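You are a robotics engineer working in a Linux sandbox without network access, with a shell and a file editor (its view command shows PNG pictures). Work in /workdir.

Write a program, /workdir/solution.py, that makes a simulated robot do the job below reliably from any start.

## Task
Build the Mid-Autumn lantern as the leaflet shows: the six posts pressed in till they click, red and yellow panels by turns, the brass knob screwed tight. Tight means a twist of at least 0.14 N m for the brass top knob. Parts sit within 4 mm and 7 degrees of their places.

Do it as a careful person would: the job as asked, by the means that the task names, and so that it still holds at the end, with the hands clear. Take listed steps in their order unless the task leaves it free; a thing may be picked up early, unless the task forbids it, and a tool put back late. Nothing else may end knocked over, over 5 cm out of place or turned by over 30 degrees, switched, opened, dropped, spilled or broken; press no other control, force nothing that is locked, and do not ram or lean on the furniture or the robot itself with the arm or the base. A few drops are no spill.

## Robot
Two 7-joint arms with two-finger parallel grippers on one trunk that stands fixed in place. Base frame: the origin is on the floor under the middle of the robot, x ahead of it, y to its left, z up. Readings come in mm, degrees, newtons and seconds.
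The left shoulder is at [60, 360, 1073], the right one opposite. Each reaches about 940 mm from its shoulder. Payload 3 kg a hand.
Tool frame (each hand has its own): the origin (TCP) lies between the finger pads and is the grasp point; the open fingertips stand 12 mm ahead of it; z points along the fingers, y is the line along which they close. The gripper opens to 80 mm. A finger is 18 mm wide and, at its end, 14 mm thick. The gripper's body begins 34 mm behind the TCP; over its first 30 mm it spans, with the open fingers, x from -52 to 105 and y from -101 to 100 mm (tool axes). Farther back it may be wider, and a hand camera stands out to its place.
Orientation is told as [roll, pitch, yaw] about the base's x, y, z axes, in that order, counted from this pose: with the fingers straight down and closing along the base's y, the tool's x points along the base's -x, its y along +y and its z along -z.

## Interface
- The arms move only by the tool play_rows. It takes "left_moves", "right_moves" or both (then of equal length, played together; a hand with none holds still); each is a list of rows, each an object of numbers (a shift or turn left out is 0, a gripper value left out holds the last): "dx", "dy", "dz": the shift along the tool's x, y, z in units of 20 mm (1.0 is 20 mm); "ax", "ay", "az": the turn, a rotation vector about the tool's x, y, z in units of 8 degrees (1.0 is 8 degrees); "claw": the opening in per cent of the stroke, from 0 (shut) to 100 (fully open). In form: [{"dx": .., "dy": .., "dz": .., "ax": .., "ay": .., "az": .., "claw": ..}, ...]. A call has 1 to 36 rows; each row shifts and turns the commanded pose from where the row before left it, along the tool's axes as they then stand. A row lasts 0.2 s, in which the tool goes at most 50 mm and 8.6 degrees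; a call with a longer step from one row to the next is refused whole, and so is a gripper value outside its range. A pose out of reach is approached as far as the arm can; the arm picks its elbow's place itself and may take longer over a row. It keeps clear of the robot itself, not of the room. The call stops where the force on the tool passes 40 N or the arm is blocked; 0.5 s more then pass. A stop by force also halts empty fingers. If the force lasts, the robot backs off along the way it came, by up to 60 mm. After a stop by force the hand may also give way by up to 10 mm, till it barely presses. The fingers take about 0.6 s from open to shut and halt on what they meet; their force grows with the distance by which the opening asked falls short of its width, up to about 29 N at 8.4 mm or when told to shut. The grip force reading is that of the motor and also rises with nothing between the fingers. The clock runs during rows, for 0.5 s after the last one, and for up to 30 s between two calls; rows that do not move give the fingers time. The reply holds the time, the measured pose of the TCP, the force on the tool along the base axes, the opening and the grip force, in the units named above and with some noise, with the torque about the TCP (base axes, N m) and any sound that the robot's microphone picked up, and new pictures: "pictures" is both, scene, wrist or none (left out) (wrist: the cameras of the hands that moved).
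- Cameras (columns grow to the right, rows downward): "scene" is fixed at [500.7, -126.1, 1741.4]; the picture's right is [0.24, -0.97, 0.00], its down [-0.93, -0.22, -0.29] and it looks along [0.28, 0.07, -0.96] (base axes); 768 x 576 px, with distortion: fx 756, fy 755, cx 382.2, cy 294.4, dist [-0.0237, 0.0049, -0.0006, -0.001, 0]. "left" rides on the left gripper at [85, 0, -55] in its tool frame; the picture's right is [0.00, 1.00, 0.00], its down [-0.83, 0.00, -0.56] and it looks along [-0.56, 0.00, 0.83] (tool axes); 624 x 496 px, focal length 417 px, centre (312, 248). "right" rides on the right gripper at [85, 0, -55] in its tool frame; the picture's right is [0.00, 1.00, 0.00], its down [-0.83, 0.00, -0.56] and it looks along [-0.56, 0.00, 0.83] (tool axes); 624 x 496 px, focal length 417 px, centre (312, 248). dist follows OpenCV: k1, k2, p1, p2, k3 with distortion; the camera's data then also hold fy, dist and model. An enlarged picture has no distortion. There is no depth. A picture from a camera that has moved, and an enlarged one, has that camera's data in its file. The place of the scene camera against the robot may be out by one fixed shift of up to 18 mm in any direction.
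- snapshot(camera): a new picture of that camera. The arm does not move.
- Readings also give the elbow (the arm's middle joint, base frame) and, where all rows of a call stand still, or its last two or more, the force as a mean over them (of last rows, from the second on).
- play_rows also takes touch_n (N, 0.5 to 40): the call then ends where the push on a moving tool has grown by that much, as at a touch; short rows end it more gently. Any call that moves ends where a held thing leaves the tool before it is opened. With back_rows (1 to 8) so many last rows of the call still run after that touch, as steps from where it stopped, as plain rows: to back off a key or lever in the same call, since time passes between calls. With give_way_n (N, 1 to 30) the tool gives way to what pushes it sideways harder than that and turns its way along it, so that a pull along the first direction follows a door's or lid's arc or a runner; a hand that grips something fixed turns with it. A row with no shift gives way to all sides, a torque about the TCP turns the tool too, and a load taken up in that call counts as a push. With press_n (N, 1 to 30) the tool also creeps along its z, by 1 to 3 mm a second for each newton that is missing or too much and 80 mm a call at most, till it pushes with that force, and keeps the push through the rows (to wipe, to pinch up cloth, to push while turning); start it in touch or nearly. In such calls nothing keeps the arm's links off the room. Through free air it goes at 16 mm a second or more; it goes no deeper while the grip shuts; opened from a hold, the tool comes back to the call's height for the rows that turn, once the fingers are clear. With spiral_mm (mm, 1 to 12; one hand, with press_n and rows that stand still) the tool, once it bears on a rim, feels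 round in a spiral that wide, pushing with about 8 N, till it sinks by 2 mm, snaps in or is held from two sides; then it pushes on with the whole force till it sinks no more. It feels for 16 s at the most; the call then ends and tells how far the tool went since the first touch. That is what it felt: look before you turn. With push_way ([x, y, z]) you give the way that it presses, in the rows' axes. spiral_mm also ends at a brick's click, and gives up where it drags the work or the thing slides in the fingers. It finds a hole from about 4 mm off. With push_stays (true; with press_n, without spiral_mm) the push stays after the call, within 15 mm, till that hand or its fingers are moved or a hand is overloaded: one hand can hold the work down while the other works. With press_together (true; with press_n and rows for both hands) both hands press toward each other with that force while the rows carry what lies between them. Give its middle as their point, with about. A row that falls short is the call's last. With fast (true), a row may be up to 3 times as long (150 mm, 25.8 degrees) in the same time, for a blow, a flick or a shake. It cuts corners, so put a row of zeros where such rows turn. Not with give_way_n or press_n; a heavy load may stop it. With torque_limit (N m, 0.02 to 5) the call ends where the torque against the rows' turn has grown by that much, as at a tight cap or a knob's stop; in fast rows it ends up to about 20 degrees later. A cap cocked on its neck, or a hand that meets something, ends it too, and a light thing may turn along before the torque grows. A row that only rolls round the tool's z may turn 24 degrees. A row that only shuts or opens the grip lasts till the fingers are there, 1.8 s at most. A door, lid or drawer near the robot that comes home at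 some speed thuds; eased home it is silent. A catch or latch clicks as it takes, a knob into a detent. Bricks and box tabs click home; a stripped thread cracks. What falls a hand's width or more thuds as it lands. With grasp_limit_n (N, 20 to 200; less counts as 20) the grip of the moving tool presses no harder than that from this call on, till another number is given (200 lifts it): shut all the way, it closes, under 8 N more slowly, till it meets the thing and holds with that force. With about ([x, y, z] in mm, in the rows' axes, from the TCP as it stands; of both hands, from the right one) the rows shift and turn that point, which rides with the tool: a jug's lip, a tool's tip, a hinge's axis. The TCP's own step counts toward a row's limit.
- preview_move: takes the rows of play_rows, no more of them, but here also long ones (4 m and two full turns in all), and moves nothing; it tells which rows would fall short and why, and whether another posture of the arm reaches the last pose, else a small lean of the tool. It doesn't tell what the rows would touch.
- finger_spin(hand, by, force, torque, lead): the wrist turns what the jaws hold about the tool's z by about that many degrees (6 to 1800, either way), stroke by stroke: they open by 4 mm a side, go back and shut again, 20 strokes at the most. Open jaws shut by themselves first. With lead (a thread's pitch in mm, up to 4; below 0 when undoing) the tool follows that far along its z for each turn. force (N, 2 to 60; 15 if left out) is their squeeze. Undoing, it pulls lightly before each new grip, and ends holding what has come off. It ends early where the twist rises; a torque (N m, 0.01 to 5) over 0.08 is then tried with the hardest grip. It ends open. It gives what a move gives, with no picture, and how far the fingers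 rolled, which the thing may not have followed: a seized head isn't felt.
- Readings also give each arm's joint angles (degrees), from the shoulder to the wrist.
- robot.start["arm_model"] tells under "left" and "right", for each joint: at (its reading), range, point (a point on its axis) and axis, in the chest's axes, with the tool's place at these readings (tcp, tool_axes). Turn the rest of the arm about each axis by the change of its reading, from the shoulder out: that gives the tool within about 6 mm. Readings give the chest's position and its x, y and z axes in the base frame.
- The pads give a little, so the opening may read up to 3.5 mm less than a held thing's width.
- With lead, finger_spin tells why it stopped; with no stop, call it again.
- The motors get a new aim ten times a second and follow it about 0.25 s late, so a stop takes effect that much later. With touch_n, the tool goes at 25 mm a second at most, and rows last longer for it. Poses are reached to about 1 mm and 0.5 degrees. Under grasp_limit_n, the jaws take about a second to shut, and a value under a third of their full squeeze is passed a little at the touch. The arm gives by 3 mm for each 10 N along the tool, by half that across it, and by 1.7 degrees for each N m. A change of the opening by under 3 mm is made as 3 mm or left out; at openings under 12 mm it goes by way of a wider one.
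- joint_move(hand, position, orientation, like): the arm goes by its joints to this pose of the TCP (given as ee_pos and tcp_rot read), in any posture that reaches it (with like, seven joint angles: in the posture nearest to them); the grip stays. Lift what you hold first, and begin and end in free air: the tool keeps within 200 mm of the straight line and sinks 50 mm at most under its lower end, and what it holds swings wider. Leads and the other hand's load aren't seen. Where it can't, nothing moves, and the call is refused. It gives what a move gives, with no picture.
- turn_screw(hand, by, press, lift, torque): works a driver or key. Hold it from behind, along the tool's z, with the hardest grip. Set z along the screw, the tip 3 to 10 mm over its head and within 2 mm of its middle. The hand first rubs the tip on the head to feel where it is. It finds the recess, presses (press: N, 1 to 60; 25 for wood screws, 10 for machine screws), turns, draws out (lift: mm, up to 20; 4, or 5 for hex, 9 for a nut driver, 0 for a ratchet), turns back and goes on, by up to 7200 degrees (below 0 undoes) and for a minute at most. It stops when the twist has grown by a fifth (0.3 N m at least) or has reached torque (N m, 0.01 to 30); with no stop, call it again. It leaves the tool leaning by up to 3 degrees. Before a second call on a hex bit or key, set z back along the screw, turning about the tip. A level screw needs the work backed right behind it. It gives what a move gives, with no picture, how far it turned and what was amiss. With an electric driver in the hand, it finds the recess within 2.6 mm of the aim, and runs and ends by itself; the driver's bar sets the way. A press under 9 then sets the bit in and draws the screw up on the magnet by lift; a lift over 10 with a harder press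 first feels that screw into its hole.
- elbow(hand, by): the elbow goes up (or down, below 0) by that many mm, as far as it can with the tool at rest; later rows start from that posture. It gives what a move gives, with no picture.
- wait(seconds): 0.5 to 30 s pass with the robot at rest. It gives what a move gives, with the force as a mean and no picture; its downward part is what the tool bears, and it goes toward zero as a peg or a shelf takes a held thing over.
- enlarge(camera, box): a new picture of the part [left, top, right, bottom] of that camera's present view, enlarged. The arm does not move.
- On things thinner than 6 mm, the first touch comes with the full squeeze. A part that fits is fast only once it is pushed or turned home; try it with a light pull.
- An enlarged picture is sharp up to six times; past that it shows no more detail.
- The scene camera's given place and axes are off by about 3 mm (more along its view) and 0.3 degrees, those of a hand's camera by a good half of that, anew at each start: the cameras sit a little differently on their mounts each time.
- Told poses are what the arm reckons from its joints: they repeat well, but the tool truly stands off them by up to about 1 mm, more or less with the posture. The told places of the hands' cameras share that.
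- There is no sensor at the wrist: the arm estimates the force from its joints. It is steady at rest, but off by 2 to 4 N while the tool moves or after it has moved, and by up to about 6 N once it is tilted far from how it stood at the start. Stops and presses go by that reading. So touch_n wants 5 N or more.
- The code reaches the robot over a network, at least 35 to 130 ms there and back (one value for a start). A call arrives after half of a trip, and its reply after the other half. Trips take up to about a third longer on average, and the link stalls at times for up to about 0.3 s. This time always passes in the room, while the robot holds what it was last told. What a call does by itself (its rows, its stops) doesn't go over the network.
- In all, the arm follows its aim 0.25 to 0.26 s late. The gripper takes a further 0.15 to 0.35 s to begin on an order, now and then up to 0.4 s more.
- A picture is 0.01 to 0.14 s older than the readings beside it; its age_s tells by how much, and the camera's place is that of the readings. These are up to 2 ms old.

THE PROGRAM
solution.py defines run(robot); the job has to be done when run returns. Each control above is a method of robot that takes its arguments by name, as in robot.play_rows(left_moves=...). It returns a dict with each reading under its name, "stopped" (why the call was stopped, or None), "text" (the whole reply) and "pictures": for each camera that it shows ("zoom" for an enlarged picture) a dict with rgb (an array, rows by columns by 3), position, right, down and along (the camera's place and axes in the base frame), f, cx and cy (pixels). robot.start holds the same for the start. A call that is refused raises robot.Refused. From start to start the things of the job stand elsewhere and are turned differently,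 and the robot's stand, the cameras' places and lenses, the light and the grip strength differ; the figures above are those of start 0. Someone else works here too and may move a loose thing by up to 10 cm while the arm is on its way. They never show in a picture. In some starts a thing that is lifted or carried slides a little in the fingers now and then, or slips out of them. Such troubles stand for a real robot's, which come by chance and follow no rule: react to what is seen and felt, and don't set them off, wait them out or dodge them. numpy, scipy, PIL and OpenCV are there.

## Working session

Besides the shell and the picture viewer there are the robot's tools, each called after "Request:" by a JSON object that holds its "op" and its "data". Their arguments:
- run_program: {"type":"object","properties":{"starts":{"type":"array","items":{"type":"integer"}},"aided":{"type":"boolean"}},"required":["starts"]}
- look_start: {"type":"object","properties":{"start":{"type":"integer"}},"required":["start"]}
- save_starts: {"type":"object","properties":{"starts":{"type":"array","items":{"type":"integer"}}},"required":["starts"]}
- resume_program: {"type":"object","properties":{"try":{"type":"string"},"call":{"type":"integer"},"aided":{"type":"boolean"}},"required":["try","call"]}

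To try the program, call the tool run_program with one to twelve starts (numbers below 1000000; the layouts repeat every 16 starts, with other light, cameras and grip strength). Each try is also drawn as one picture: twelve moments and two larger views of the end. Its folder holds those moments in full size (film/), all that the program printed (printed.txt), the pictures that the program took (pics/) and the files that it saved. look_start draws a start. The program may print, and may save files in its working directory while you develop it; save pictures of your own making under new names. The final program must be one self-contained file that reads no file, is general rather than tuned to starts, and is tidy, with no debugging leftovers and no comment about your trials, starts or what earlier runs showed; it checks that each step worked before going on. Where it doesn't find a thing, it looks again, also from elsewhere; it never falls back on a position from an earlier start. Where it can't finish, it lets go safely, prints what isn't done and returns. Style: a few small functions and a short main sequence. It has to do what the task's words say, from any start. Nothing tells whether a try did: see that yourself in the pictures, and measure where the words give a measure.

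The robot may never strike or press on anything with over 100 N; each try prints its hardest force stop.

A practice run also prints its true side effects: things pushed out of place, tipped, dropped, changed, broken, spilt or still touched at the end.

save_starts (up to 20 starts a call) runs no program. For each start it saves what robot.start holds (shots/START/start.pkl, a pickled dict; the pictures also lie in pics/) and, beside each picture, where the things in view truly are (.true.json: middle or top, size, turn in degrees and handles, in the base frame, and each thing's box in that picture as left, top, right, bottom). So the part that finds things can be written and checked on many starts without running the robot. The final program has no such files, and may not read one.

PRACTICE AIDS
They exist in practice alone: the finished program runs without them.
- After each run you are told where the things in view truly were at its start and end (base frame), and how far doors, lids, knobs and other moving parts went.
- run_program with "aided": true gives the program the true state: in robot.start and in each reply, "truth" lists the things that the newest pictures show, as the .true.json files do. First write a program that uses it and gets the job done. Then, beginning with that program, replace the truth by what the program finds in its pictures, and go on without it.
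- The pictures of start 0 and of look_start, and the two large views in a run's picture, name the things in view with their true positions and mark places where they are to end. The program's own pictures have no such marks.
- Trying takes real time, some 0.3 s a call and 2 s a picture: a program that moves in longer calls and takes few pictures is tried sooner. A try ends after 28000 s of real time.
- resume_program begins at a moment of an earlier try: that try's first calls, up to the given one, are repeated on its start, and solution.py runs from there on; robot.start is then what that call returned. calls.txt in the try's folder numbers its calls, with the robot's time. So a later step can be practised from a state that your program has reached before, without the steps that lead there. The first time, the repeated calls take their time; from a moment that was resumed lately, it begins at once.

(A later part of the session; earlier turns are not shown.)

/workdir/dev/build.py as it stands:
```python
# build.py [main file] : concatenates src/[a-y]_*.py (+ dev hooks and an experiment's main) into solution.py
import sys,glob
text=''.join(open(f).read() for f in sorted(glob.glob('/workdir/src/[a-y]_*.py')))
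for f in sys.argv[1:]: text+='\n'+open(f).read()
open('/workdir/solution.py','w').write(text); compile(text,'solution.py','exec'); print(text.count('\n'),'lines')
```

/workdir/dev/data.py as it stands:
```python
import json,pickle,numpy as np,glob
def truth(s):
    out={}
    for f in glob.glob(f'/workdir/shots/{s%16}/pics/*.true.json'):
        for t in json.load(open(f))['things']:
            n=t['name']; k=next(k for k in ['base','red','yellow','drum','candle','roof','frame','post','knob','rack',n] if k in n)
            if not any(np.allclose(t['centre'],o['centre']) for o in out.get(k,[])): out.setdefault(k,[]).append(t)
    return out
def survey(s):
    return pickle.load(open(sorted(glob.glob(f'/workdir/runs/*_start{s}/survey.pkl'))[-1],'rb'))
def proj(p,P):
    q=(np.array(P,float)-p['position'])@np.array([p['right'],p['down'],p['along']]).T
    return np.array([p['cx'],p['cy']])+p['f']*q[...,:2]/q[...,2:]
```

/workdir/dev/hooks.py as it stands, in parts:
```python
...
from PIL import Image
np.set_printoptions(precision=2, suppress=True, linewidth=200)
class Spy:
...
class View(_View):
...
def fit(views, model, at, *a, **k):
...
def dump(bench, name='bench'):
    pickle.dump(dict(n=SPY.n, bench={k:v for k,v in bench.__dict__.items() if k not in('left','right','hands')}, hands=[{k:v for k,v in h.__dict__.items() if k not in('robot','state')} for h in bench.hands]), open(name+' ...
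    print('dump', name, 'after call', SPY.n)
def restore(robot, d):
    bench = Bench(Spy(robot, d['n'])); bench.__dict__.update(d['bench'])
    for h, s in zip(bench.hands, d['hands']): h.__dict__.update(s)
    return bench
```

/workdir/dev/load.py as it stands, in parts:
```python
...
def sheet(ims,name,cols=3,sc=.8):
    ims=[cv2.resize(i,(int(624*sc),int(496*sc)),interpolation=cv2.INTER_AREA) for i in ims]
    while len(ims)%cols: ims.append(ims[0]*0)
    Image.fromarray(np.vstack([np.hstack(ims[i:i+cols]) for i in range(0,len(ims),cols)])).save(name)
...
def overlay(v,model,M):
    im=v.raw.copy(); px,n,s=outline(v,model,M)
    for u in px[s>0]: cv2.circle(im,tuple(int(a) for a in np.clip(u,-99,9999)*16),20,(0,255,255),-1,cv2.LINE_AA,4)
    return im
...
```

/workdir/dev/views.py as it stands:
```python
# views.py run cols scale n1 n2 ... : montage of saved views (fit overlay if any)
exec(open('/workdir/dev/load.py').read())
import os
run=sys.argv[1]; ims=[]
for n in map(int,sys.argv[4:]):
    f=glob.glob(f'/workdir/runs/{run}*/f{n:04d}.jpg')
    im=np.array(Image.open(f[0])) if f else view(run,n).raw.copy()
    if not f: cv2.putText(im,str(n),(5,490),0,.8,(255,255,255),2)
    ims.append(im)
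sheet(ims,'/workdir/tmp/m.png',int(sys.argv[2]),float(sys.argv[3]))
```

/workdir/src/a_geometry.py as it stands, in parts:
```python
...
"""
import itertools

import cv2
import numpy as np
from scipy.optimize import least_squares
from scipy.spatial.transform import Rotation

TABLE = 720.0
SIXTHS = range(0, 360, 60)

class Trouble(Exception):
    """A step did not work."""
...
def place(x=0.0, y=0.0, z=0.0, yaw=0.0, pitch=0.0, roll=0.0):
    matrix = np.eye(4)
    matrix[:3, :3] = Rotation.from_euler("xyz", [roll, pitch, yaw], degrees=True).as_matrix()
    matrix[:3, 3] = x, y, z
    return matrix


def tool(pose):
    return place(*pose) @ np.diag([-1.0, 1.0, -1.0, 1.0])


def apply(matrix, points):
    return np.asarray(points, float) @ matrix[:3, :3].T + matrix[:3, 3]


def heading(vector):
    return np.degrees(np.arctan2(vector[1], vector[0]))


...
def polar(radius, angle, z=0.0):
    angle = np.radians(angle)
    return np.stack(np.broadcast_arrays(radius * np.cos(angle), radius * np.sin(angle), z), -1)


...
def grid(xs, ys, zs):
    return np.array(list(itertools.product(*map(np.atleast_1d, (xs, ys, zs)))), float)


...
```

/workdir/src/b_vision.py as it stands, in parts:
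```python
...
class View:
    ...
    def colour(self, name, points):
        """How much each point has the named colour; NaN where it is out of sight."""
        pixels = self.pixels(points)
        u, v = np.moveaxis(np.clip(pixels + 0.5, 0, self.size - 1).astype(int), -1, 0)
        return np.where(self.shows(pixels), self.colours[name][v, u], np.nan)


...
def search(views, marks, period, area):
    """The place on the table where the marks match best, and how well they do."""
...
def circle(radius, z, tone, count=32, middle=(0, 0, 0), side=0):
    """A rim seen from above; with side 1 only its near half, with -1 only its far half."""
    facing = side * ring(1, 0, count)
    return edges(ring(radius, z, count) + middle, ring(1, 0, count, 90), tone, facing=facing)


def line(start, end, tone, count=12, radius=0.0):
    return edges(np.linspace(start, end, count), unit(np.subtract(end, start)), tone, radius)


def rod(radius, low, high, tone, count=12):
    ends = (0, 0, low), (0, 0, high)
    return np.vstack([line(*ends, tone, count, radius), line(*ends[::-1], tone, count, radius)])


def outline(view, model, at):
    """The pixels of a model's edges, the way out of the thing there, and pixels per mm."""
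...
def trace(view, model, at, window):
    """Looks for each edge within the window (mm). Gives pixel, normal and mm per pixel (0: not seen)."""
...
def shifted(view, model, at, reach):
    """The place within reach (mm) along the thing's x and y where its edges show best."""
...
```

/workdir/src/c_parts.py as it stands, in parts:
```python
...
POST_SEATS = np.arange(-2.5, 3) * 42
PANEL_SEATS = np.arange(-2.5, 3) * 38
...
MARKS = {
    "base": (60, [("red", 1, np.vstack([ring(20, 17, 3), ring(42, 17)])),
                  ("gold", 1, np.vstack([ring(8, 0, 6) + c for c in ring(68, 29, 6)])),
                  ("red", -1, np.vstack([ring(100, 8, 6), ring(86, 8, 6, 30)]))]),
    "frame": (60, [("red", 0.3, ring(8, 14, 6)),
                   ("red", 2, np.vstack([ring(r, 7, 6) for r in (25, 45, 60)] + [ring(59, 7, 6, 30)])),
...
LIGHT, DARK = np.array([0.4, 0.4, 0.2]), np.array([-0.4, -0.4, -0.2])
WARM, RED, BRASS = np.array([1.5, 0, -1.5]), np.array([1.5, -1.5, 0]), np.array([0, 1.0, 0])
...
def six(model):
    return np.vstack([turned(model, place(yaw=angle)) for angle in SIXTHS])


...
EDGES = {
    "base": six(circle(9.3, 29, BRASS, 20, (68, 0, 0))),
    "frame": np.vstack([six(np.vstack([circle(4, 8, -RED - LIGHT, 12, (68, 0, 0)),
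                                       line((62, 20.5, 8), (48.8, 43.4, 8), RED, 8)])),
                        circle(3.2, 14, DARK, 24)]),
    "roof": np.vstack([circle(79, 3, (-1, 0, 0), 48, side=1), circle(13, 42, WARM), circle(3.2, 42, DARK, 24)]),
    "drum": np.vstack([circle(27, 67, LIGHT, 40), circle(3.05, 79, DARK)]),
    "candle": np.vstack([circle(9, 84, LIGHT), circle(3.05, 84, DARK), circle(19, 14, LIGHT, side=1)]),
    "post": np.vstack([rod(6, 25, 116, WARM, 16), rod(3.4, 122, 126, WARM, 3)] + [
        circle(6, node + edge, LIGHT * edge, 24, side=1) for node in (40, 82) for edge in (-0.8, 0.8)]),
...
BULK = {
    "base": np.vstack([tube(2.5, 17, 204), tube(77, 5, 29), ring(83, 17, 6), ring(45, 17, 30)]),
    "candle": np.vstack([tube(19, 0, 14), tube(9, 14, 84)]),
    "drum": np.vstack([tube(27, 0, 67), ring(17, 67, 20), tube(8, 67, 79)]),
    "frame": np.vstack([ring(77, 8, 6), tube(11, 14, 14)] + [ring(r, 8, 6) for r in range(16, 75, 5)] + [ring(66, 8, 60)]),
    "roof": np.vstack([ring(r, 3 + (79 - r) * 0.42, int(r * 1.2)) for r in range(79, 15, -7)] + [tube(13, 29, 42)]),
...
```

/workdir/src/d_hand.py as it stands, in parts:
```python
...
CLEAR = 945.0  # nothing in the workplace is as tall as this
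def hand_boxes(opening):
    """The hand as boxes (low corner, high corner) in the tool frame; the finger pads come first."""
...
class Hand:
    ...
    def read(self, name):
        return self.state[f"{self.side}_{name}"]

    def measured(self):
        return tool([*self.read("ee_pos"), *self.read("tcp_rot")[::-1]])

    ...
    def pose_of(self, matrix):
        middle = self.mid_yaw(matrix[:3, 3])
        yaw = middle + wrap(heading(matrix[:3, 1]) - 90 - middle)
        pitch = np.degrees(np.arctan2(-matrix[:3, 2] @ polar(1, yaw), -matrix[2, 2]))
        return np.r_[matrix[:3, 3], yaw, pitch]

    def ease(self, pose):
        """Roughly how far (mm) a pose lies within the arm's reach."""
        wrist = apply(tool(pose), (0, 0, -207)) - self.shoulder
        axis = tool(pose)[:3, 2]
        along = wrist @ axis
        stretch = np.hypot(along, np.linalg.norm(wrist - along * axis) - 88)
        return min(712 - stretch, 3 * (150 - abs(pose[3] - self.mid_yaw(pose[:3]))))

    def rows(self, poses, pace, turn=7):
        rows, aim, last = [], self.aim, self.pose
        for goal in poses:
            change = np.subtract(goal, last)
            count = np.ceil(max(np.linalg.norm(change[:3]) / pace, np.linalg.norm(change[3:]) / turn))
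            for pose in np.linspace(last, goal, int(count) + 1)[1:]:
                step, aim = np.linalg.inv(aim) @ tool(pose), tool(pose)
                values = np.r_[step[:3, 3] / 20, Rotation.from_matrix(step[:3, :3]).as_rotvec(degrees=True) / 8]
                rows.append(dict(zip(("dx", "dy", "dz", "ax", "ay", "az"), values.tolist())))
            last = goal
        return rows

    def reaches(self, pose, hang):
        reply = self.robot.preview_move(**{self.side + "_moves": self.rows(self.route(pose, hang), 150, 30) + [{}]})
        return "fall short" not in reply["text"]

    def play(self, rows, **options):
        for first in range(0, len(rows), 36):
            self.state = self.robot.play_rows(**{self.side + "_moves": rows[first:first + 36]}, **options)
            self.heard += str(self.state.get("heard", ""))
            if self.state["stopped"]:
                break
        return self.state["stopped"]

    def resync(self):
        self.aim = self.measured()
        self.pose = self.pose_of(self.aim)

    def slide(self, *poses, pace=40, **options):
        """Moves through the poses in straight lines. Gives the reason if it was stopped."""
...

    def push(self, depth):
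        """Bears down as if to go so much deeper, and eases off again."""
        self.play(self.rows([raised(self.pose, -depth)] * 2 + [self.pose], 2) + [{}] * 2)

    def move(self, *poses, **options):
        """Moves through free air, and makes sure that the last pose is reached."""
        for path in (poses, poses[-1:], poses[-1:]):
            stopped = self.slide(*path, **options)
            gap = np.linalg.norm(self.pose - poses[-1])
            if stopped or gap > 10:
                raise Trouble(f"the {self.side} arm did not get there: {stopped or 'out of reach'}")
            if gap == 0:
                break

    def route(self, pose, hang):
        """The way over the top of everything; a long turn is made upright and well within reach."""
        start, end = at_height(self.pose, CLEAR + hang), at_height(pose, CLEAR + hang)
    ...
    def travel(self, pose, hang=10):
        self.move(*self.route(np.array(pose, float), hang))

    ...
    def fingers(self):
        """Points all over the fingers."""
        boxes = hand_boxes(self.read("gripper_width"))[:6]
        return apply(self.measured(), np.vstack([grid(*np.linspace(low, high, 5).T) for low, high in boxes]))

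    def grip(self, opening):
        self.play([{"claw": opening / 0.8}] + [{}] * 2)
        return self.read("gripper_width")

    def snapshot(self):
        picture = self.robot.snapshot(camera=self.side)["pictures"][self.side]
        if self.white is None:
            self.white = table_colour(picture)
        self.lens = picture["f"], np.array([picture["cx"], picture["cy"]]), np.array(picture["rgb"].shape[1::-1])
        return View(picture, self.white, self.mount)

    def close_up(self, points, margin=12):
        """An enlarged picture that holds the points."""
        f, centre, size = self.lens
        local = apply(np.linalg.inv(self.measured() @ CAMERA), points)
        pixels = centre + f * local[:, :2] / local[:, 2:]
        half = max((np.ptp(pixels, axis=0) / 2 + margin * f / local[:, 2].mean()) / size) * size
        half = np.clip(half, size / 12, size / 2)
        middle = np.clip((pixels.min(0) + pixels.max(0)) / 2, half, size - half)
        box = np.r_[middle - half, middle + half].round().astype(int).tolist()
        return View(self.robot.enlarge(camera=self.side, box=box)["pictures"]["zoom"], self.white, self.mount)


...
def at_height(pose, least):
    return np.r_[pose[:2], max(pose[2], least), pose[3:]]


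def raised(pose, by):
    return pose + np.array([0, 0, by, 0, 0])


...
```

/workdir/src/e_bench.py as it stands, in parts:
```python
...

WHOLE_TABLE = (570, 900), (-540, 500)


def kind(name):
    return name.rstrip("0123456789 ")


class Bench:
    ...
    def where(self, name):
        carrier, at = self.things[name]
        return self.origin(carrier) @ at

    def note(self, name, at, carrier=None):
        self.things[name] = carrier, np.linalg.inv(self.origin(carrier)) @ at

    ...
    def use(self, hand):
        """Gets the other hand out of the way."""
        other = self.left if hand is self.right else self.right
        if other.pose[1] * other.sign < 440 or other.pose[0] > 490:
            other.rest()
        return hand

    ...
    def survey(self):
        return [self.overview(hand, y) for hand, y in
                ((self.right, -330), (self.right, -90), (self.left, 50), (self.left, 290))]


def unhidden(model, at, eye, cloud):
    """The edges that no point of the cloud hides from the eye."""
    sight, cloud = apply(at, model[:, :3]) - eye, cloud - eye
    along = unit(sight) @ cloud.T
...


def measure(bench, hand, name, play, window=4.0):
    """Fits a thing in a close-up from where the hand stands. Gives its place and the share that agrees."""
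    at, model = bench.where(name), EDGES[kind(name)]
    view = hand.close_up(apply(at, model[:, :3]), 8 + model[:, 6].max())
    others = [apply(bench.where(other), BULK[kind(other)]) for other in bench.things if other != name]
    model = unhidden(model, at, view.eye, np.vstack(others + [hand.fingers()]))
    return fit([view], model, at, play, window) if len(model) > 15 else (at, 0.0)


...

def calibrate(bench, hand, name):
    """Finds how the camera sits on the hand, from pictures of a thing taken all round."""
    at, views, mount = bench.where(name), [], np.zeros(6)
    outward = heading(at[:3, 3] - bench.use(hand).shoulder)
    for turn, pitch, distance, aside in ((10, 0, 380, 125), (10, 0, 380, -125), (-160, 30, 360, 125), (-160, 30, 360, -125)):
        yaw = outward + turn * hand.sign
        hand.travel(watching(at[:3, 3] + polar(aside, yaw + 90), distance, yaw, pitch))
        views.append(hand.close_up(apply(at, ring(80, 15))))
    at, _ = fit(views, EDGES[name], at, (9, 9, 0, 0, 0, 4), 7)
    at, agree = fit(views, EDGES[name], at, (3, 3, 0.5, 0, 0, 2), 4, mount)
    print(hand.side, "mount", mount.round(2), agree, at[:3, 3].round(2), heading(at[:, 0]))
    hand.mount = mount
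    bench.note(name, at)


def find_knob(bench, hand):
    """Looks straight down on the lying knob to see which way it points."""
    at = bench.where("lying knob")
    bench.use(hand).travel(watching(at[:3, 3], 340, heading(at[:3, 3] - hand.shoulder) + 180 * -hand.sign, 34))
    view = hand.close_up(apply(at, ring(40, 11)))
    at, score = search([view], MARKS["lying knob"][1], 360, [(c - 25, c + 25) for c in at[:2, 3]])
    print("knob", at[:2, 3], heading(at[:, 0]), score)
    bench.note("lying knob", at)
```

```bash
cd /workdir && python - <<'E'
s=open('src/a_geometry.py').read()
s=s.replace('import itertools\n','import itertools\nfrom collections import namedtuple\n').replace('from scipy.optimize import least_squares\n','from scipy.optimize import least_squares\nfrom scipy.spatial import KDTree\n')
s=s.replace('TABLE = 720.0\n','TABLE, TABLE_EDGE = 720.0, 540.0  # height of its top, and x of its front\n')
s=s.replace('import cv2\nimport numpy as np\n','import cv2\nimport numpy as np\nfrom numpy.linalg import inv, norm\n')
open('src/a_geometry.py','w').write(s)
import glob
for f in glob.glob('src/*.py'):
    s=open(f).read(); s=s.replace('np.linalg.inv(','inv(').replace('np.linalg.norm(','norm('); open(f,'w').write(s)

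s=open('src/d_hand.py').read()
s=s.replace('''        if norm(off[:, 3]) > 1.8 or abs(off[:3, :3]).max() > 0.009:''','''        if norm(off[:, 3]) > 2.0 or abs(off[:3, :3]).max() > 0.011:''')
a=s.index('    def push(self'); b=s.index('    def move(self')
s=s[:a]+'''    def push(self, depth):
        """Aims so much lower, whether or not the tool can follow."""
        goal = raised(self.pose, -depth)
        if self.play(self.rows([goal], 3) + [{}] * 2):
            self.resync()
            raise Trouble(f"the {self.side} hand pushed too hard")
        self.pose, self.aim = goal, tool(goal)

    def lower(self, pose, pace=5):
        """Goes down to the pose by feel; a touch counts if it comes twice. Gives how far short it stopped."""
        for _ in range(2):
            if not self.slide(pose, pace=pace, touch_n=6):
                break
        return self.measured()[2, 3] - pose[2]

'''+s[b:]
s=s.replace('''        picture = self.robot.snapshot(camera=self.side)["pictures"][self.side]
''','''        self.state = self.robot.snapshot(camera=self.side)
        picture = self.state["pictures"][self.side]
''')
s=s.replace('''        return View(self.robot.enlarge(camera=self.side, box=box)["pictures"]["zoom"], self.white, self.mount)''','''        self.state = self.robot.enlarge(camera=self.side, box=box)
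        return View(self.state["pictures"]["zoom"], self.white, self.mount)''')
open('src/d_hand.py','w').write(s)

s=open('src/c_parts.py').read()
s=s.replace('''                        circle(3.2, 14, DARK, 24)]),
''','''                        circle(3.2, 14, DARK, 24)]),
    "held frame": np.vstack([six(np.vstack([line((16, -3.5, 7.5), (45, -3.5, 7.5), RED, 8), line((45, 3.5, 7.5), (16, 3.5, 7.5), RED, 8)])),
                             circle(3.2, 14, DARK, 24)]),
''')
s=s.replace('''    "post": np.vstack([rod(6, 25''','''    "knob": np.vstack([rod(11, 2, 18, WARM, 8), circle(11, 0.5, WARM, side=1), rod(3.3, 27, 27.2, WARM, 2), rod(1.8, 29.5, 29.7, WARM, 2)]),
    "post": np.vstack([rod(6, 25''')
open('src/c_parts.py','w').write(s)

s=open('src/e_bench.py').read()
a=s.index('def measure('); b=s.index('def calibrate(')
s=s[:a]+'''def measure(bench, hand, name):
    """Fits a thing in a close-up from where the hand stands. Gives its place and the share that agrees."""
    held = bench.things[name][0] == hand.side
    model = EDGES.get("held " * held + kind(name), EDGES[kind(name)])
    view = hand.close_up(apply(bench.where(name), model[:, :3]), 9 + model[:, 6].max())
    at, others = bench.where(name), [apply(bench.where(other), BULK[kind(other)]) for other in bench.things if other != name]
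    model = unhidden(model, at, view.eye, np.vstack(others + [hand.fingers()]))
    model = model[outline(view, model, at)[2] > 0]
    if len(model) < 15:
        return at, 0.0
    return fit([view], model, shifted(view, model, at, 6 if held else 9), IN_HAND if held else ON_TABLE, 3)


def find_all(bench):
    views = bench.survey()
    for name in ("base", "frame", "roof", "drum", "candle", "post rack", "panel rack"):
        period, marks = MARKS[name]
        at, score = search(views, marks, period, WHOLE_TABLE)
        bench.note(name, at)
        print(name, at[:2, 3], score)
    at, score = max((search([v], MARKS["knob"][1], 1, WHOLE_TABLE) for v in views), key=lambda r: r[1])
    bench.note("lying knob", at)
    faces = [apply(bench.where("panel rack"), grid(range(-14, 15, 4), y, range(100, 118, 4))) for y in PANEL_SEATS]
    redness = [np.nanmean([view.colour("red", face) for view in views]) for face in faces]
    for i, seat in enumerate(np.argsort(redness)[::-1]):  # panels 0 to 2 are the red ones
        bench.things[f"panel {i}"] = "panel rack", place(0, PANEL_SEATS[seat], 12)
        bench.things[f"post {i}"] = "post rack", place(0, POST_SEATS[i], 12)
    cloud, middle = bench.cloud(), bench.where("base")[1, 3]
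    back, right, left = cloud[:, 0].max() + 12, min(cloud[:, 1].min() - 30, middle - 430), max(cloud[:, 1].max() + 30, middle + 450)
    bench.fence = np.vstack([grid(back, np.arange(right, left, 12), np.arange(TABLE, 1000, 12)),
                             grid(np.arange(TABLE_EDGE, back, 12), (right, left), np.arange(TABLE, TABLE + 90, 12))])


'''+s[b:]
s=s.replace('''WHOLE_TABLE = (570, 900), (-540, 500)
''','''WHOLE_TABLE = (560, 900), (-540, 500)
ON_TABLE = 5, 5, 0, 0, 0, 3  # how far a thing may be off, along and about its x, y, z
IN_HAND = 3, 1, 1.5, 0.5, 3, 0.5
''')
s=s.replace('print("knob", at[:2, 3], heading(at[:, 0]), score)','print("knob", at[:2, 3], heading(at[:, 0]), score)')
open('src/e_bench.py','w').write(s)
E
cat > src/f_carry.py <<'E'


# ---------------------------------------------------------------- picking up and putting down

class Hold(namedtuple("Hold", "x z yaw pitch width spare")):
    """The pose of a hand on a thing, the width between the pads, and how much wider they open."""

    @property
    def matrix(self):
        return tool((self.x, 0, self.z, self.yaw, self.pitch))

    @property
    def hang(self):
        """How far the thing hangs below the hand on the way; the base is never lifted high."""
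        return self.z if self.z < 150 else 0


# name: (turn after which it looks the same, holds). A lean lets the hand pass the rod, or reach farther.
HOLDS = {
    "candle": (15, [Hold(0, 79, 0, pitch, 16, 20) for pitch in (45, 55)]),
    "drum": (15, [Hold(0, 84, 0, pitch, 15, 20) for pitch in (45, 55)]),
    "base": (360, [Hold(0, 190, yaw, pitch, 4.7, 25) for pitch in (20, -20, 35, -35) for yaw in range(0, 360, 20)]),
    "post": (15, [Hold(0, 111, 0, pitch, 12, 14) for pitch in (0, 12, -12, 22, -22, 30, -30)]),
    "panel": (180, [Hold(9.5, 117.5, 0, 30, 3.2, 8), Hold(12, 117.5, 0, 25, 3.2, 8)]),
    "frame": (60, [Hold(34, 13.5, 0, 0, 6.2, 14)]),
    "roof": (15, [Hold(0, 43 + abs(pitch) / 10, 0, pitch, 25, 20) for pitch in (0, 12, -12, 22, -22)]),
    "knob": (15, [Hold(0, 16, 0, 0, 21, 16)]),
    "lying knob": (360, [Hold(0, 14.5 + abs(pitch) / 10, yaw + skew, pitch, 21 + abs(skew) / 5, 14)
                         for yaw in (0, 180) for skew in (0, 15, -15, 30, -30) for pitch in (0, 20, -20)]),
}
Plan = namedtuple("Plan", "hand hold start end")


def clearance(pose, opening, cloud):
    """The least distance from the hand to the points and to the table."""
    boxes = hand_boxes(opening)
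    local = apply(inv(tool(pose)), cloud[np.hypot(*(cloud[:, :2] - pose[:2]).T) < 220])[:, None]
    outside = np.maximum(boxes[:, 0] - local, local - boxes[:, 1])
    gaps = norm(np.maximum(outside, 0), axis=2) + np.minimum(outside.max(2), 0)
    up = tool(pose)[2, :3]
    lowest = pose[2] + np.minimum(boxes[6:, 0] * up, boxes[6:, 1] * up).sum(1).min()
    return min(gaps.min(initial=99), lowest - TABLE)


def ways(hand, hold, places, cloud):
    """The poses, with their merit, in which the hand has this hold on a thing at these places; the best first."""
    found = []
    for at in places:
        pose = hand.pose_of(at @ hold.matrix)
        ease = min(hand.ease(pose), hand.ease(at_height(pose, CLEAR + hold.hang)))
        if ease > 0:
            found.append((min(clearance(pose, hold.width + hold.spare, cloud), ease / 2, 10) + min(ease, 120) / 100, pose))
    return sorted([way for way in found if way[0] > 1.5], key=lambda way: -way[0])


def plan(bench, name, goals, holds=None):
    """Chooses a hand, its hold, and its poses where the thing is and at one of the goals."""
    period, usual = HOLDS[kind(name)]
    turns = [place(yaw=turn) for turn in range(0, 360, period)]
    cloud, options = bench.cloud(name), []
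    for hand, hold in itertools.product(bench.hands, holds or usual):
        starts = ways(hand, hold, [bench.where(name) @ turn for turn in turns], cloud)
        ends = ways(hand, hold, [goal @ turn for goal in goals for turn in turns], cloud) if starts else []
        if ends:
            merit = min(starts[0][0], ends[0][0]) - abs(hold.pitch) / 10 - hold.width / 2 - 5 * (not hand.mount.any())
            options.append((merit, hand, hold, starts, ends))
    for merit, hand, hold, *both in sorted(options, key=lambda option: -option[0])[:12]:
        poses = [next((pose for _, pose in found[:4] if bench.use(hand).reaches(pose, hold.hang)), None) for found in both]
        if all(pose is not None for pose in poses):
            print("plan", name, hand.side, tuple(hold), [round(f[0][0], 1) for f in both], *poses)
            return Plan(hand, hold, *poses)
    raise Trouble("there is no way to carry it")


def check_grip(hand, hold):
    if not hold.width * 0.6 - 1 < hand.read("gripper_width") < hold.width + 4:
        raise Trouble("it is not between the fingers")


def pick(bench, name, route):
    """Looks at the thing from above, and grips it."""
    hand, hold, pose, _ = route
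    bench.use(hand).travel(at_height(pose, CLEAR + 10))
    bench.note(name, tool(pose) @ inv(hold.matrix), bench.things[name][0])
    if kind(name) in EDGES:
        at, agree = measure(bench, hand, name)
        if agree < 0.35:
            raise Trouble("it is not where it was")
        pose = hand.pose_of(at @ hold.matrix)
    hand.grip(hold.width + hold.spare)
    hand.move(raised(pose, 32))
    if hand.lower(pose, 25) > 2.5:
        raise Trouble("the fingers met something on the way down")
    print("picked", name, hand.grip(0))
    check_grip(hand, hold)
    bench.things[name] = hand.side, inv(hold.matrix)


def let_go(bench, name, route, at, carrier=None):
    route.hand.grip(route.hand.read("gripper_width") + route.hold.spare)
    bench.note(name, at, carrier)
    route.hand.move(at_height(route.hand.pose, CLEAR + 10))


def carry(bench, name, route):
    """Takes a thing to another place on the table."""
    hand, hold, _, end = route
    pick(bench, name, route)
    hand.travel(raised(end, 20), hold.hang + 20)
    check_grip(hand, hold)
    if hand.lower(raised(end, -0.5)) > 6:
        raise Trouble("it met something on the way down")
    let_go(bench, name, route, tool(end) @ inv(hold.matrix))


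def free_spots(cloud, radius, wish):
    """Places on the table that are so far from all the points, the nearest to the wish first."""
    spots = grid(np.arange(TABLE_EDGE + min(radius, 80) + 10, 850, 10), np.arange(-500, 450, 10), TABLE)
    spots = spots[KDTree(cloud[:, :2]).query(spots[:, :2])[0] > radius]
    return spots[np.argsort(norm(spots[:, :2] - wish, axis=1))]
E
cat > src/g_lantern.py <<'E'


# ---------------------------------------------------------------- the steps of the leaflet

# name: heights above its seat at which it first meets the lantern, and at which it is let go
ENTRIES = {"candle": (187, 25), "drum": (167, 5), "post": (12, 0), "panel": (12, 0.5),
           "frame": (67, 0), "roof": (56, 0), "knob": (14, 8)}
NUDGES = (0, 0), (0, 0), (0.8, 0), (-0.8, 0), (0, 0.7), (0, -0.7)


def steer(bench, hand, name, goal, entry):
    """Brings the held thing just over its entry, steering by the measured pose. Gives the pose for the goal."""
    grasp = bench.things[name][1]
    pose = hand.pose_of(goal @ inv(grasp))
    pose[:3] += (goal - tool(pose) @ grasp)[:3, 3]
    hand.move(np.r_[pose[:2], hand.pose[2], pose[3:]])
    for height in (18, 12, 7, 2.5):
        hand.move(raised(pose, entry + height), pace=20 if height == 18 else 3)
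        error = (goal - bench.where(name))[:2, 3]
        print("   steer", height, error @ goal[:2, :2])
        pose[:2] += error * (1 if height == 18 else 0.7)
    return pose


def seat_part(bench, name, route, carrier, seat):
    """Lines the held thing up with its seat by eye and lowers it there by feel."""
    hand, hold, _, end = route
    entry, release = ENTRIES[kind(name)]
    for nudge in NUDGES:
        hand.move(at_height(end, max(875, end[2] - hold.z + entry + 25) + hold.z))
        check_grip(hand, hold)
        at, agree = measure(bench, hand, name)
        print("   in hand", (hold.matrix @ inv(hand.measured()) @ at)[:3, 3], agree)
        if agree > 0.5:
            bench.note(name, at, hand.side)
        at, agree = measure(bench, hand, carrier)
        if agree > 0.5:
            bench.note(carrier, at, bench.things[carrier][0])
        pose = steer(bench, hand, name, bench.where(carrier) @ seat @ place(*nudge), entry)
        short = hand.lower(raised(pose, max(release, entry - 8)), 3)
        if short < 2:
            short = hand.lower(raised(pose, release), 5 if entry < 100 else 12)
        print("   short", short, hand.read("wrist_force"))
        if short < 3:
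            return
    raise Trouble("it does not go into its place")


def press_home(hand):
    hand.heard, depth = "", 0
    while "snap" not in hand.heard and depth < 32 and hand.read("wrist_force")[2] < 31:
        step = 4 if depth else 8
        hand.push(step)
        depth += step
    print("   pressed", depth, hand.read("wrist_force"), hand.heard)
    hand.push(hand.pose[2] - hand.measured()[2, 3])
    if "snap" not in hand.heard:
        raise Trouble("it did not click")


def install(bench, name, seat, carrier="base", finish=None):
    """Takes a part and sets it at its seat on the carrier."""
    route = plan(bench, name, [bench.where(carrier) @ seat @ place(z=ENTRIES[kind(name)][1])])
    seat = inv(bench.where(carrier)) @ tool(raised(route.end, -ENTRIES[kind(name)][1])) @ inv(route.hold.matrix)
    pick(bench, name, route)
    route.hand.move(raised(route.hand.pose, 25), pace=15)
    route.hand.travel(at_height(route.end, CLEAR + route.hold.hang), route.hold.hang)
    seat_part(bench, name, route, carrier, seat)
    if finish:
        finish(route.hand)
    let_go(bench, name, route, bench.where(carrier) @ seat, carrier)
    at, agree = measure(bench, route.hand, carrier)
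    if agree > 0.5:
        bench.note(carrier, at, bench.things[carrier][0])
    at, agree = measure(bench, route.hand, name)
    print("   sits", (inv(bench.where(name)) @ at)[:3, 3], agree)
E
cat > dev/x5.py <<'E'
def run(robot):
    bench=restore(robot,pickle.load(open('/workdir/runs/014_start0/b4.pkl','rb')))
    for i,k in ((5,0),(4,2),(3,4),(2,1),(1,3),(0,5)):
        try: install(bench,f'panel {i}',place(*polar(58.9,30+60*k,17),120+60*k))
        except Trouble as t: print('TROUBLE',t); break
    dump(bench,'b5')
E
python dev/build.py dev/hooks.py dev/x5.py
```

```text
890 lines
```

Request:
{"op": "resume_program", "data": {"try": "014_start0", "call": 248}}

```text
start 0: the program crashed; ended at 418 s after 4 calls; force stops 0; side effects: none; picture: runs/016_start0/film.png
truly, at the start (base frame, mm): lantern base middle [824.0, -41.0, 822.0], turned -94.0 degrees; red silk panel middle [626.0, -97.0, 790.0], turned 9.0 degrees; yellow silk panel middle [644.0, -207.0, 790.0], turned 9.0 degrees; red silk panel middle [632.0, -132.0, 790.0], turned 9.0 degrees; shadow drum middle [664.0, 267.0, 759.0], turned 13.0 degrees; yellow silk panel middle [650.0, -244.0, 790.0], turned 9.0 degrees; red silk panel middle [638.0, -169.0, 790.0], turned 9.0 degrees; yellow silk panel middle [657.0, -284.0, 790.0], turned 9.0 degrees; green lantern roof middle [805.0, 195.0, 741.0], turned -90.0 degrees; electric candle middle [674.0, 192.0, 762.0], turned 8.0 degrees; six-sided top frame middle [655.0, 75.0, 727.0], turned -90.0 degrees; bamboo post middle [755.0, -202.0, 797.0], turned 3.0 degrees; bamboo post middle [757.0, -244.0, 797.0], turned 3.0 degrees; bamboo post middle [759.0, -286.0, 797.0], turned 3.0 degrees; bamboo post middle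 [761.0, -328.0, 797.0], turned 3.0 degrees; bamboo post middle [763.0, -370.0, 797.0], turned 3.0 degrees
truly, at the end (base frame, mm): lantern base middle [628.0, 18.0, 822.0], turned -95.0 degrees; red silk panel middle [626.0, -97.0, 790.0], turned 9.0 degrees; yellow silk panel middle [644.0, -207.0, 790.0], turned 9.0 degrees; red silk panel middle [632.0, -132.0, 790.0], turned 9.0 degrees; shadow drum middle [628.0, 17.0, 797.0], turned -53.0 degrees; yellow silk panel middle [650.0, -244.0, 790.0], turned 9.0 degrees; red silk panel middle [638.0, -169.0, 790.0], turned 9.0 degrees; yellow silk panel middle [657.0, -284.0, 790.0], turned 9.0 degrees; green lantern roof middle [805.0, 195.0, 741.0], turned -90.0 degrees; six-sided top frame middle [640.0, 229.0, 727.0], turned 60.0 degrees; bamboo post middle [689.0, 46.0, 802.0], turned 10.0 degrees; bamboo post middle [633.0, 85.0, 803.0], turned -22.0 degrees; bamboo post middle [572.0, 56.0, 802.0], turned -20.0 degrees; bamboo post middle [566.0, -11.0, 802.0], turned -20.0 degrees; bamboo post middle [622.0, -50.0, 802.0], turned -19.0 degrees; bamboo post middle [683.0, -21.0, 803.0], turned 24.0 degrees
plan panel 5 right (9.5, 117.5, 0, 30, 3.2, 8) [np.float64(8.2), np.float64(7.0)] [635.19 -94.21 849.5   10.1   30.  ] [653.41  71.29 854.96 145.12  30.  ]
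Traceback (most recent call last):
  File "solution.py", line 888, in run
    try: install(bench,f'panel {i}',place(*polar(58.9,30+60*k,17),120+60*k))
         ~~~~~~~^^^^^^^^^^^^^^^^^^^^^^^^^^^^^^^^^^^^^^^^^^^^^^^^^^^^^^^^^^^^
  File "solution.py", line 830, in install
    pick(bench, name, route)
    ~~~~^^^^^^^^^^^^^^^^^^^^
  File "solution.py", line 731, in pick
    at, agree = measure(bench, hand, name)
                ~~~~~~~^^^^^^^^^^^^^^^^^^^
  File "solution.py", line 595, in measure
    model = unhidden(model, at, view.eye, np.vstack(others + [hand.fingers()]))
                                                              ~~~~~~~~~~~~^^
  File "solution.py", line 485, in fingers
    boxes = hand_boxes(self.read("gripper_width"))[:6]
                       ~~~~~~~~~^^^^^^^^^^^^^^^^^
  File "solution.py", line 378, in read
    return self.state[f"{self.side}_{name}"]
           ~~~~~~~~~~^^^^^^^^^^^^^^^^^^^^^^^
KeyError: 'right_gripper_width'
```

```bash
cd /workdir && python - <<'E'
s=open('src/d_hand.py').read()
s=s.replace('self.state = self.robot.snapshot(camera=self.side)','self.state = {**self.state, **self.robot.snapshot(camera=self.side)}')
s=s.replace('self.state = self.robot.enlarge(camera=self.side, box=box)','self.state = {**self.state, **self.robot.enlarge(camera=self.side, box=box)}')
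open('src/d_hand.py','w').write(s)
s=open('dev/hooks.py').read()
s=s.replace("line=''\n","line=str([a for a in r if a not in('pictures','text')])+str(r.get(h+'_ee_pos',''))\n")
s=s.replace("linewidth=200)","linewidth=200, legacy='1.25')")
open('dev/hooks.py','w').write(s)
E
python dev/build.py dev/hooks.py dev/x5.py
```

```text
890 lines
```

Request:
{"op": "resume_program", "data": {"try": "014_start0", "call": 248}}

```text
start 0: the program ran to its end; ended at 521 s after 76 calls; force stops 0; side effects: lan panel1 is still touched; picture: runs/017_start0/film.png
truly, at the start (base frame, mm): lantern base middle [824.0, -41.0, 822.0], turned -94.0 degrees; red silk panel middle [626.0, -97.0, 790.0], turned 9.0 degrees; yellow silk panel middle [644.0, -207.0, 790.0], turned 9.0 degrees; red silk panel middle [632.0, -132.0, 790.0], turned 9.0 degrees; shadow drum middle [664.0, 267.0, 759.0], turned 13.0 degrees; yellow silk panel middle [650.0, -244.0, 790.0], turned 9.0 degrees; red silk panel middle [638.0, -169.0, 790.0], turned 9.0 degrees; yellow silk panel middle [657.0, -284.0, 790.0], turned 9.0 degrees; green lantern roof middle [805.0, 195.0, 741.0], turned -90.0 degrees; electric candle middle [674.0, 192.0, 762.0], turned 8.0 degrees; six-sided top frame middle [655.0, 75.0, 727.0], turned -90.0 degrees; bamboo post middle [755.0, -202.0, 797.0], turned 3.0 degrees; bamboo post middle [757.0, -244.0, 797.0], turned 3.0 degrees; bamboo post middle [759.0, -286.0, 797.0], turned 3.0 degrees; bamboo post middle [761.0, -328.0, 797.0], turned 3.0 degrees; bamboo post middle [763.0, -370.0, 797.0], turned 3.0 degrees
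truly, at the end (base frame, mm): lantern base middle [625.0, 15.0, 822.0], turned -95.0 degrees; red silk panel middle [658.0, 64.0, 795.0], turned 145.0 degrees; yellow silk panel middle [644.0, -209.0, 790.0], turned 9.0 degrees; red silk panel middle [632.0, -134.0, 790.0], turned 9.0 degrees; shadow drum middle [625.0, 15.0, 797.0], turned -52.0 degrees; yellow silk panel middle [650.0, -246.0, 790.0], turned 9.0 degrees; red silk panel middle [638.0, -171.0, 790.0], turned 9.0 degrees; yellow silk panel middle [656.0, -285.0, 790.0], turned 9.0 degrees; green lantern roof middle [805.0, 195.0, 741.0], turned -90.0 degrees; six-sided top frame middle [640.0, 229.0, 727.0], turned 60.0 degrees; bamboo post middle [686.0, 44.0, 802.0], turned 10.0 degrees; bamboo post middle [630.0, 83.0, 803.0], turned -21.0 degrees; bamboo post middle [569.0, 54.0, 802.0], turned -19.0 degrees; bamboo post middle [563.0, -14.0, 802.0], turned -19.0 degrees; bamboo post middle [619.0, -53.0, 802.0], turned -19.0 degrees; bamboo post middle [681.0, -23.0, 803.0], turned 24.0 degrees
plan panel 5 right (9.5, 117.5, 0, 30, 3.2, 8) [8.2, 7.0] [635.19 -94.21 849.5   10.1   30.  ] [653.41  71.29 854.96 145.12  30.  ]
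picked panel 5 3.2
   in hand [-2.13 -0.23 24.66] 0.6296296296296297
   steer 18 [-0.78  0.86]
   steer 12 [-0.67  0.06]
   steer 7 [2.91 0.29]
   steer 2.5 [-1.01 -0.71]
   short 9.596467928453535 [0.6, 0.9, 1.7]
   in hand [-2.72 -0.35 22.11] 0.7222222222222222
   steer 18 [0.16 1.24]
   steer 12 [-0.39  0.62]
   steer 7 [-0.59 -0.13]
   steer 2.5 [-0.37 -0.1 ]
   short 6.708240096480495 [0.3, -0.6, 1.3]
   in hand [-2.24 -0.18 19.82] 0.7592592592592593
   steer 18 [-0.56  1.58]
   steer 12 [-0.17 -0.22]
   steer 7 [ 0.34 -0.35]
   steer 2.5 [-0.26  0.45]
   short 4.639124390461461 [0.7, -0.2, 2.7]
   in hand [-2.58  0.26 25.31] 0.6851851851851852
   steer 18 [-0.06  0.4 ]
   steer 12 [0.16 0.07]
   steer 7 [ 0.25 -0.03]
   steer 2.5 [0.44 0.01]
   short 10.278570265931307 [-0.7, 0.3, 2.3]
   in hand [-2.21 -0.28 25.81] 0.6666666666666666
   steer 18 [0.42 0.65]
   steer 12 [-0.18 -0.24]
   steer 7 [ 0.65 -0.03]
   steer 2.5 [-0.04  0.22]
   short 10.750771451532728 [0.8, 0.7, 0.9]
   in hand [-3.71 -3.64 26.07] 0.5555555555555556
   steer 18 [ 1.04 -0.45]
   steer 12 [-0.97  1.04]
   steer 7 [-0.68 -0.45]
   steer 2.5 [-0.33 -0.49]
   short 10.682715466190643 [0.4, 1.6, 0.6]
TROUBLE it does not go into its place
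dump b5 after call 324
```

```bash
cd /workdir && cut -c1-200 runs/017_start0/log.txt | head -34; ls runs/017_start0/f*.jpg; python dev/views.py 017 3 0.85 $(ls runs/017_start0/f*.jpg | head -6 | sed 's/.*f0*\([0-9]*\).jpg/\1/')
```

```text
249 r preview_move 6 {} every row is in reach [0.7s]
250 r preview_move 11 {} every row is in reach [0.3s]
251 r play_rows 7 {} t418.3 [636.4, -94.1, 954.7] [0.1, 30.1, 10.2] F[-0.8, -1.9, -0.2] w25.9 g0.2 q[17.5, 42.4, 7.5, 71.0, 2.1, 96.1, 14.0]   [2.3s]
252 r enlarge 0 {'camera': 'right', 'box': [231, 227, 393, 356]} ['stopped', '3.85 times; it has an f, cx and cy of its own'] [0.7s]
   fit [252] [626.86 -97.29 732.  ] rpy[0.   0.   8.14] moved[-0.12  0.41  0.  ] agree 0.82
253 r play_rows 3 {} t420.2 [636.4, -94.0, 954.6] [0.0, 30.1, 10.2] F[-0.8, -1.9, -0.2] w11.2 g0.1 q[17.5, 42.4, 7.5, 71.0, 2.1, 96.1, 14.0]   [2.6s]
254 r play_rows 4 {} t421.6 [637.0, -95.8, 881.4] [0.0, 30.1, 8.3] F[0.0, -0.9, -0.8] w11.2 g0.0 q[17.4, 46.8, 7.1, 74.5, 2.5, 88.1, 14.5]   [2.1s]
255 r play_rows 4 {'touch_n': 6} t423.9 [636.6, -95.5, 849.2] [0.0, 30.1, 8.3] F[-0.3, -1.4, 1.0] w11.2 g0.0 q[17.5, 49.4, 6.9, 74.8, 2.3, 85.2, 14.3]   [3.2s]
256 r play_rows 3 {} t425.5 [636.7, -95.3, 849.4] [0.1, 30.1, 8.4] F[-0.2, -0.9, 1.2] w3.2 g28.7 q[17.5, 49.4, 6.9, 74.8, 2.3, 85.2, 14.2]   [4.0s]
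257 r play_rows 4 {} t426.9 [636.4, -95.5, 874.1] [0.0, 30.1, 8.3] F[-0.7, -0.3, -1.0] w3.2 g28.9 q[17.4, 47.3, 7.1, 74.7, 2.4, 87.4, 14.5]   [4.9s]
258 r play_rows 36 {} t434.8 [654.5, 71.7, 1062.4] [0.0, 29.9, 145.0] F[-0.5, -0.2, 0.7] w3.2 g29.8 q[29.5, 32.2, 17.5, 79.1, -41.7, 69.3, -85.9]   [19.4s]
259 r play_rows 1 {} t435.6 [654.5, 71.5, 1062.6] [0.0, 29.9, 145.0] F[-0.5, -0.2, 0.7] w3.2 g28.3 q[29.5, 32.2, 17.5, 79.0, -41.7, 69.4, -86.0]   [1.6s]
260 r play_rows 4 {} t437.1 [654.2, 71.4, 992.7] [0.0, 29.8, 145.0] F[0.8, -0.7, 0.9] w3.2 g29.3 q[29.6, 35.5, 16.3, 83.5, -44.3, 62.9, -81.4]   [2.9s]
261 r enlarge 0 {'camera': 'right', 'box': [249, 218, 375, 319]} ['stopped', '4.91 times; it has an f, cx and cy of its own'] [0.8s]
   fit [261] [663.59  65.1  899.82] rpy[  0.28  -1.53 145.03] moved[ 1.3  -0.69 24.66] agree 0.63
262 r enlarge 0 {'camera': 'right', 'box': [252, 154, 520, 367]} ['stopped', '2.33 times; it has an f, cx and cy of its own'] [1.3s]
   fit [262] [627.75  18.11 719.96] rpy[ 0.    0.   25.15] moved[-0.46  0.14  0.  ] agree 0.88
263 r play_rows 3 {} t438.9 [650.9, 74.5, 993.0] [-0.1, 31.0, 145.4] F[0.7, -0.9, 0.4] w3.2 g29.2 q[30.2, 35.2, 16.0, 84.1, -45.4, 62.7, -80.4]   [2.8s]
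264 r play_rows 9 {} t441.3 [650.0, 74.9, 859.3] [-0.1, 31.1, 145.4] F[1.1, -1.0, 1.0] w3.2 g29.1 q[32.1, 45.9, 12.4, 85.2, -51.4, 53.2, -71.8]   [6.3s]
265 r play_rows 5 {} t442.9 [649.9, 74.0, 854.1] [-0.1, 30.9, 145.4] F[0.2, -0.2, 2.0] w3.2 g28.3 q[32.1, 46.4, 12.3, 85.1, -51.5, 52.7, -71.6]   [4.7s]
266 r play_rows 4 {} t444.3 [651.2, 74.5, 853.5] [-0.3, 30.9, 145.3] F[-0.3, -0.6, 9.5] w3.2 g29.0 q[32.1, 46.7, 12.2, 84.8, -51.5, 52.6, -71.7]   [4.6s]
267 r play_rows 4 {} t445.7 [651.3, 73.3, 853.5] [-0.4, 31.3, 144.8] F[0.6, -0.2, 17.5] w3.2 g28.8 q[32.2, 46.6, 12.0, 84.9, -51.7, 52.7, -71.0]   [5.5s]
268 r play_rows 4 {} t447.1 [651.6, 73.0, 853.0] [-0.2, 31.9, 145.1] F[1.2, -0.4, 23.6] w3.2 g29.0 q[32.5, 46.7, 11.7, 84.8, -52.2, 52.9, -70.9]   [4.7s]
269 r play_rows 6 {} t448.9 [648.5, 74.0, 842.9] [-0.2, 31.4, 144.9] F[1.6, -0.5, 23.5] w4.0 g28.8 q[32.6, 47.5, 11.7, 84.9, -52.1, 52.3, -70.3]   [7.1s]
270 r play_rows 6 {'touch_n': 6} t450.1 [649.0, 74.5, 842.9] [0.0, 31.3, 145.1] F[0.2, 0.8, 2.5] w4.0 g28.8 q[32.6, 47.6, 11.7, 84.7, -52.0, 52.4, -70.6] stopped in row 3 (right hand): the force on th
271 r play_rows 6 {'touch_n': 6} t451.3 [649.5, 74.9, 843.1] [0.0, 31.2, 145.2] F[0.6, 0.9, 1.7] w4.0 g29.1 q[32.6, 47.7, 11.7, 84.4, -51.9, 52.6, -70.8] stopped in row 3 (right hand): the force on th
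272 r play_rows 6 {} t453.1 [653.8, 72.0, 992.0] [-0.1, 29.9, 145.3] F[-0.2, -0.3, 0.1] w4.0 g29.2 q[29.9, 35.4, 15.8, 83.8, -44.2, 62.4, -81.5]   [5.1s]
273 r enlarge 0 {'camera': 'right', 'box': [238, 211, 377, 321]} ['stopped', '4.49 times; it has an f, cx and cy of its own'] [0.9s]
   fit [273] [664.    65.56 896.59] rpy[ -0.08  -0.82 145.48] moved[ 0.88  0.34 -2.56] agree 0.72
274 r enlarge 0 {'camera': 'right', 'box': [252, 154, 521, 368]} ['stopped', '2.32 times; it has an f, cx and cy of its own'] [1.5s]
   fit [274] [627.51  18.08 719.96] rpy[ 0.    0.   25.24] moved[-0.29 -0.16  0.  ] agree 0.95
275 r play_rows 3 {} t454.9 [651.3, 74.4, 992.8] [-0.2, 30.6, 145.2] F[-0.1, -0.2, 0.1] w4.0 g29.3 q[30.4, 35.2, 15.6, 84.0, -44.8, 62.6, -80.7]   [4.7s]
276 r play_rows 9 {} t457.4 [650.7, 74.4, 862.0] [-0.2, 30.6, 145.2] F[-0.4, -0.7, 1.4] w4.0 g29.0 q[32.1, 45.7, 12.2, 85.1, -50.5, 53.0, -72.5]   [7.0s]
277 r play_rows 5 {} t459.0 [649.9, 74.2, 856.3] [-0.2, 30.6, 145.2] F[0.1, -0.8, 1.3] w4.0 g29.3 q[32.2, 46.2, 12.0, 85.2, -50.8, 52.7, -72.0]   [4.6s]
runs/017_start0/f0252.jpg
runs/017_start0/f0261.jpg
runs/017_start0/f0262.jpg
runs/017_start0/f0273.jpg
runs/017_start0/f0274.jpg
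runs/017_start0/f0283.jpg
runs/017_start0/f0284.jpg
runs/017_start0/f0293.jpg
runs/017_start0/f0294.jpg
runs/017_start0/f0303.jpg
runs/017_start0/f0304.jpg
runs/017_start0/f0313.jpg
runs/017_start0/f0314.jpg
```

View /workdir/tmp/m.png

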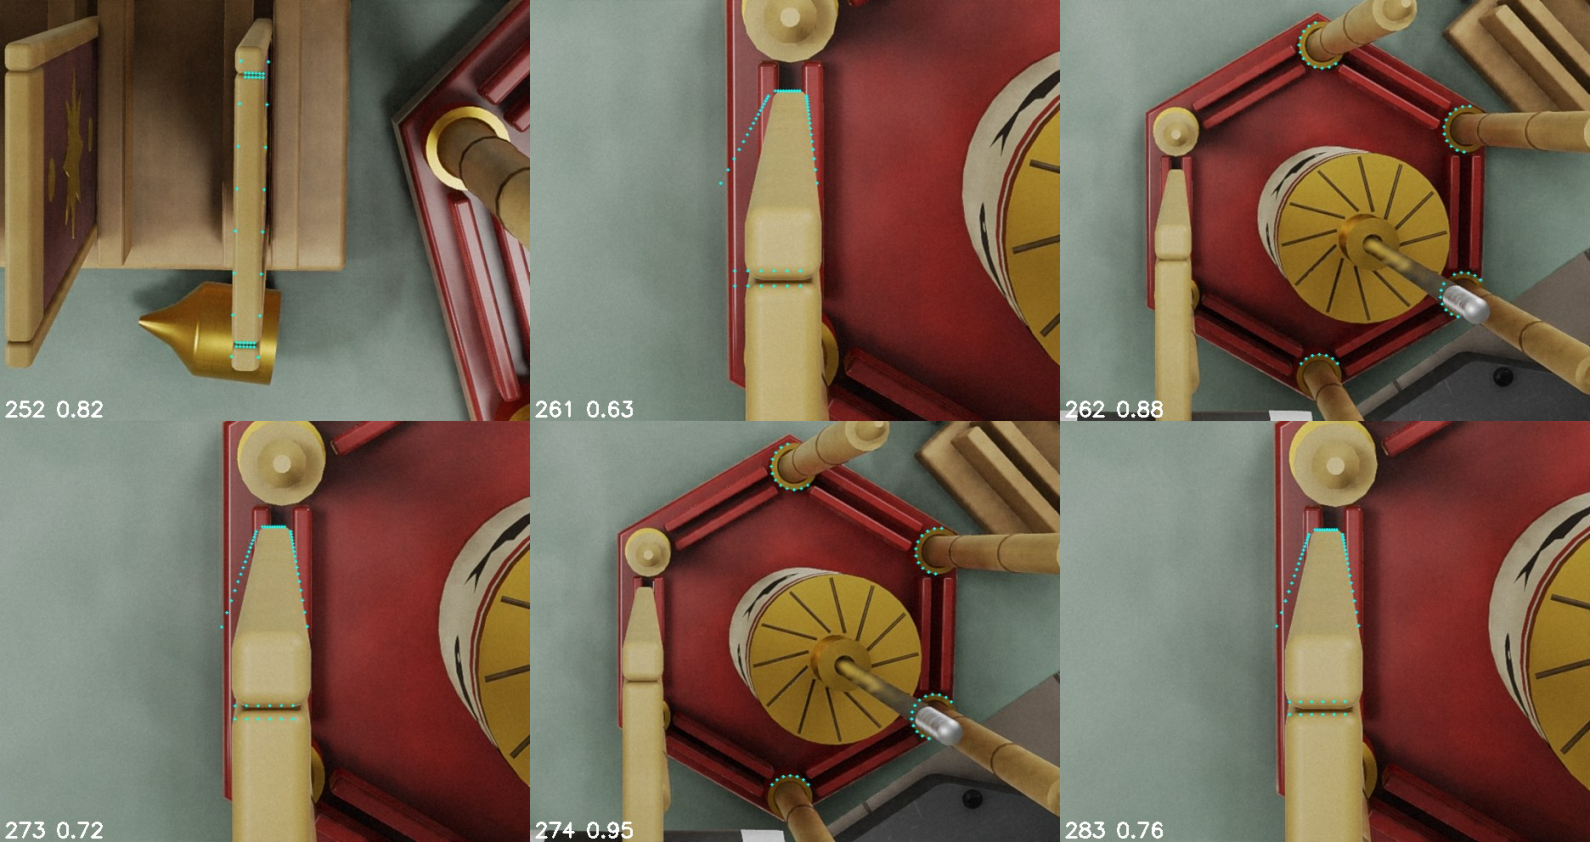

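```bash
cd /workdir && cat > tmp/a.py <<'E'
exec(open('/workdir/dev/load.py').read())
ims=[]
v=view('017',261); T=tool([654.2, 71.4, 992.7,145,29.8]); at=T@inv(tool((9.5,0,117.5,0,30))); m=EDGES['held panel']
a=shifted(v,m,at,6); print((inv(at)@a)[:3,3]); ims.append(overlay(v,m,a))
f,n,s,sh=trace(v,m,a,3.2); im=v.raw.copy()
p0=outline(v,m,a)[0]
for p,q,k,nn in zip(p0,f,s,n):
    cv2.line(im,tuple(p.astype(int)),tuple(q.astype(int)),(0,255,255) if k else (255,0,255),1)
ims.append(im)
sheet(ims,'/workdir/tmp/m.png',2,1.2)
E
python tmp/a.py
```

```text
[-0.75 -0.05  0.  ]
```

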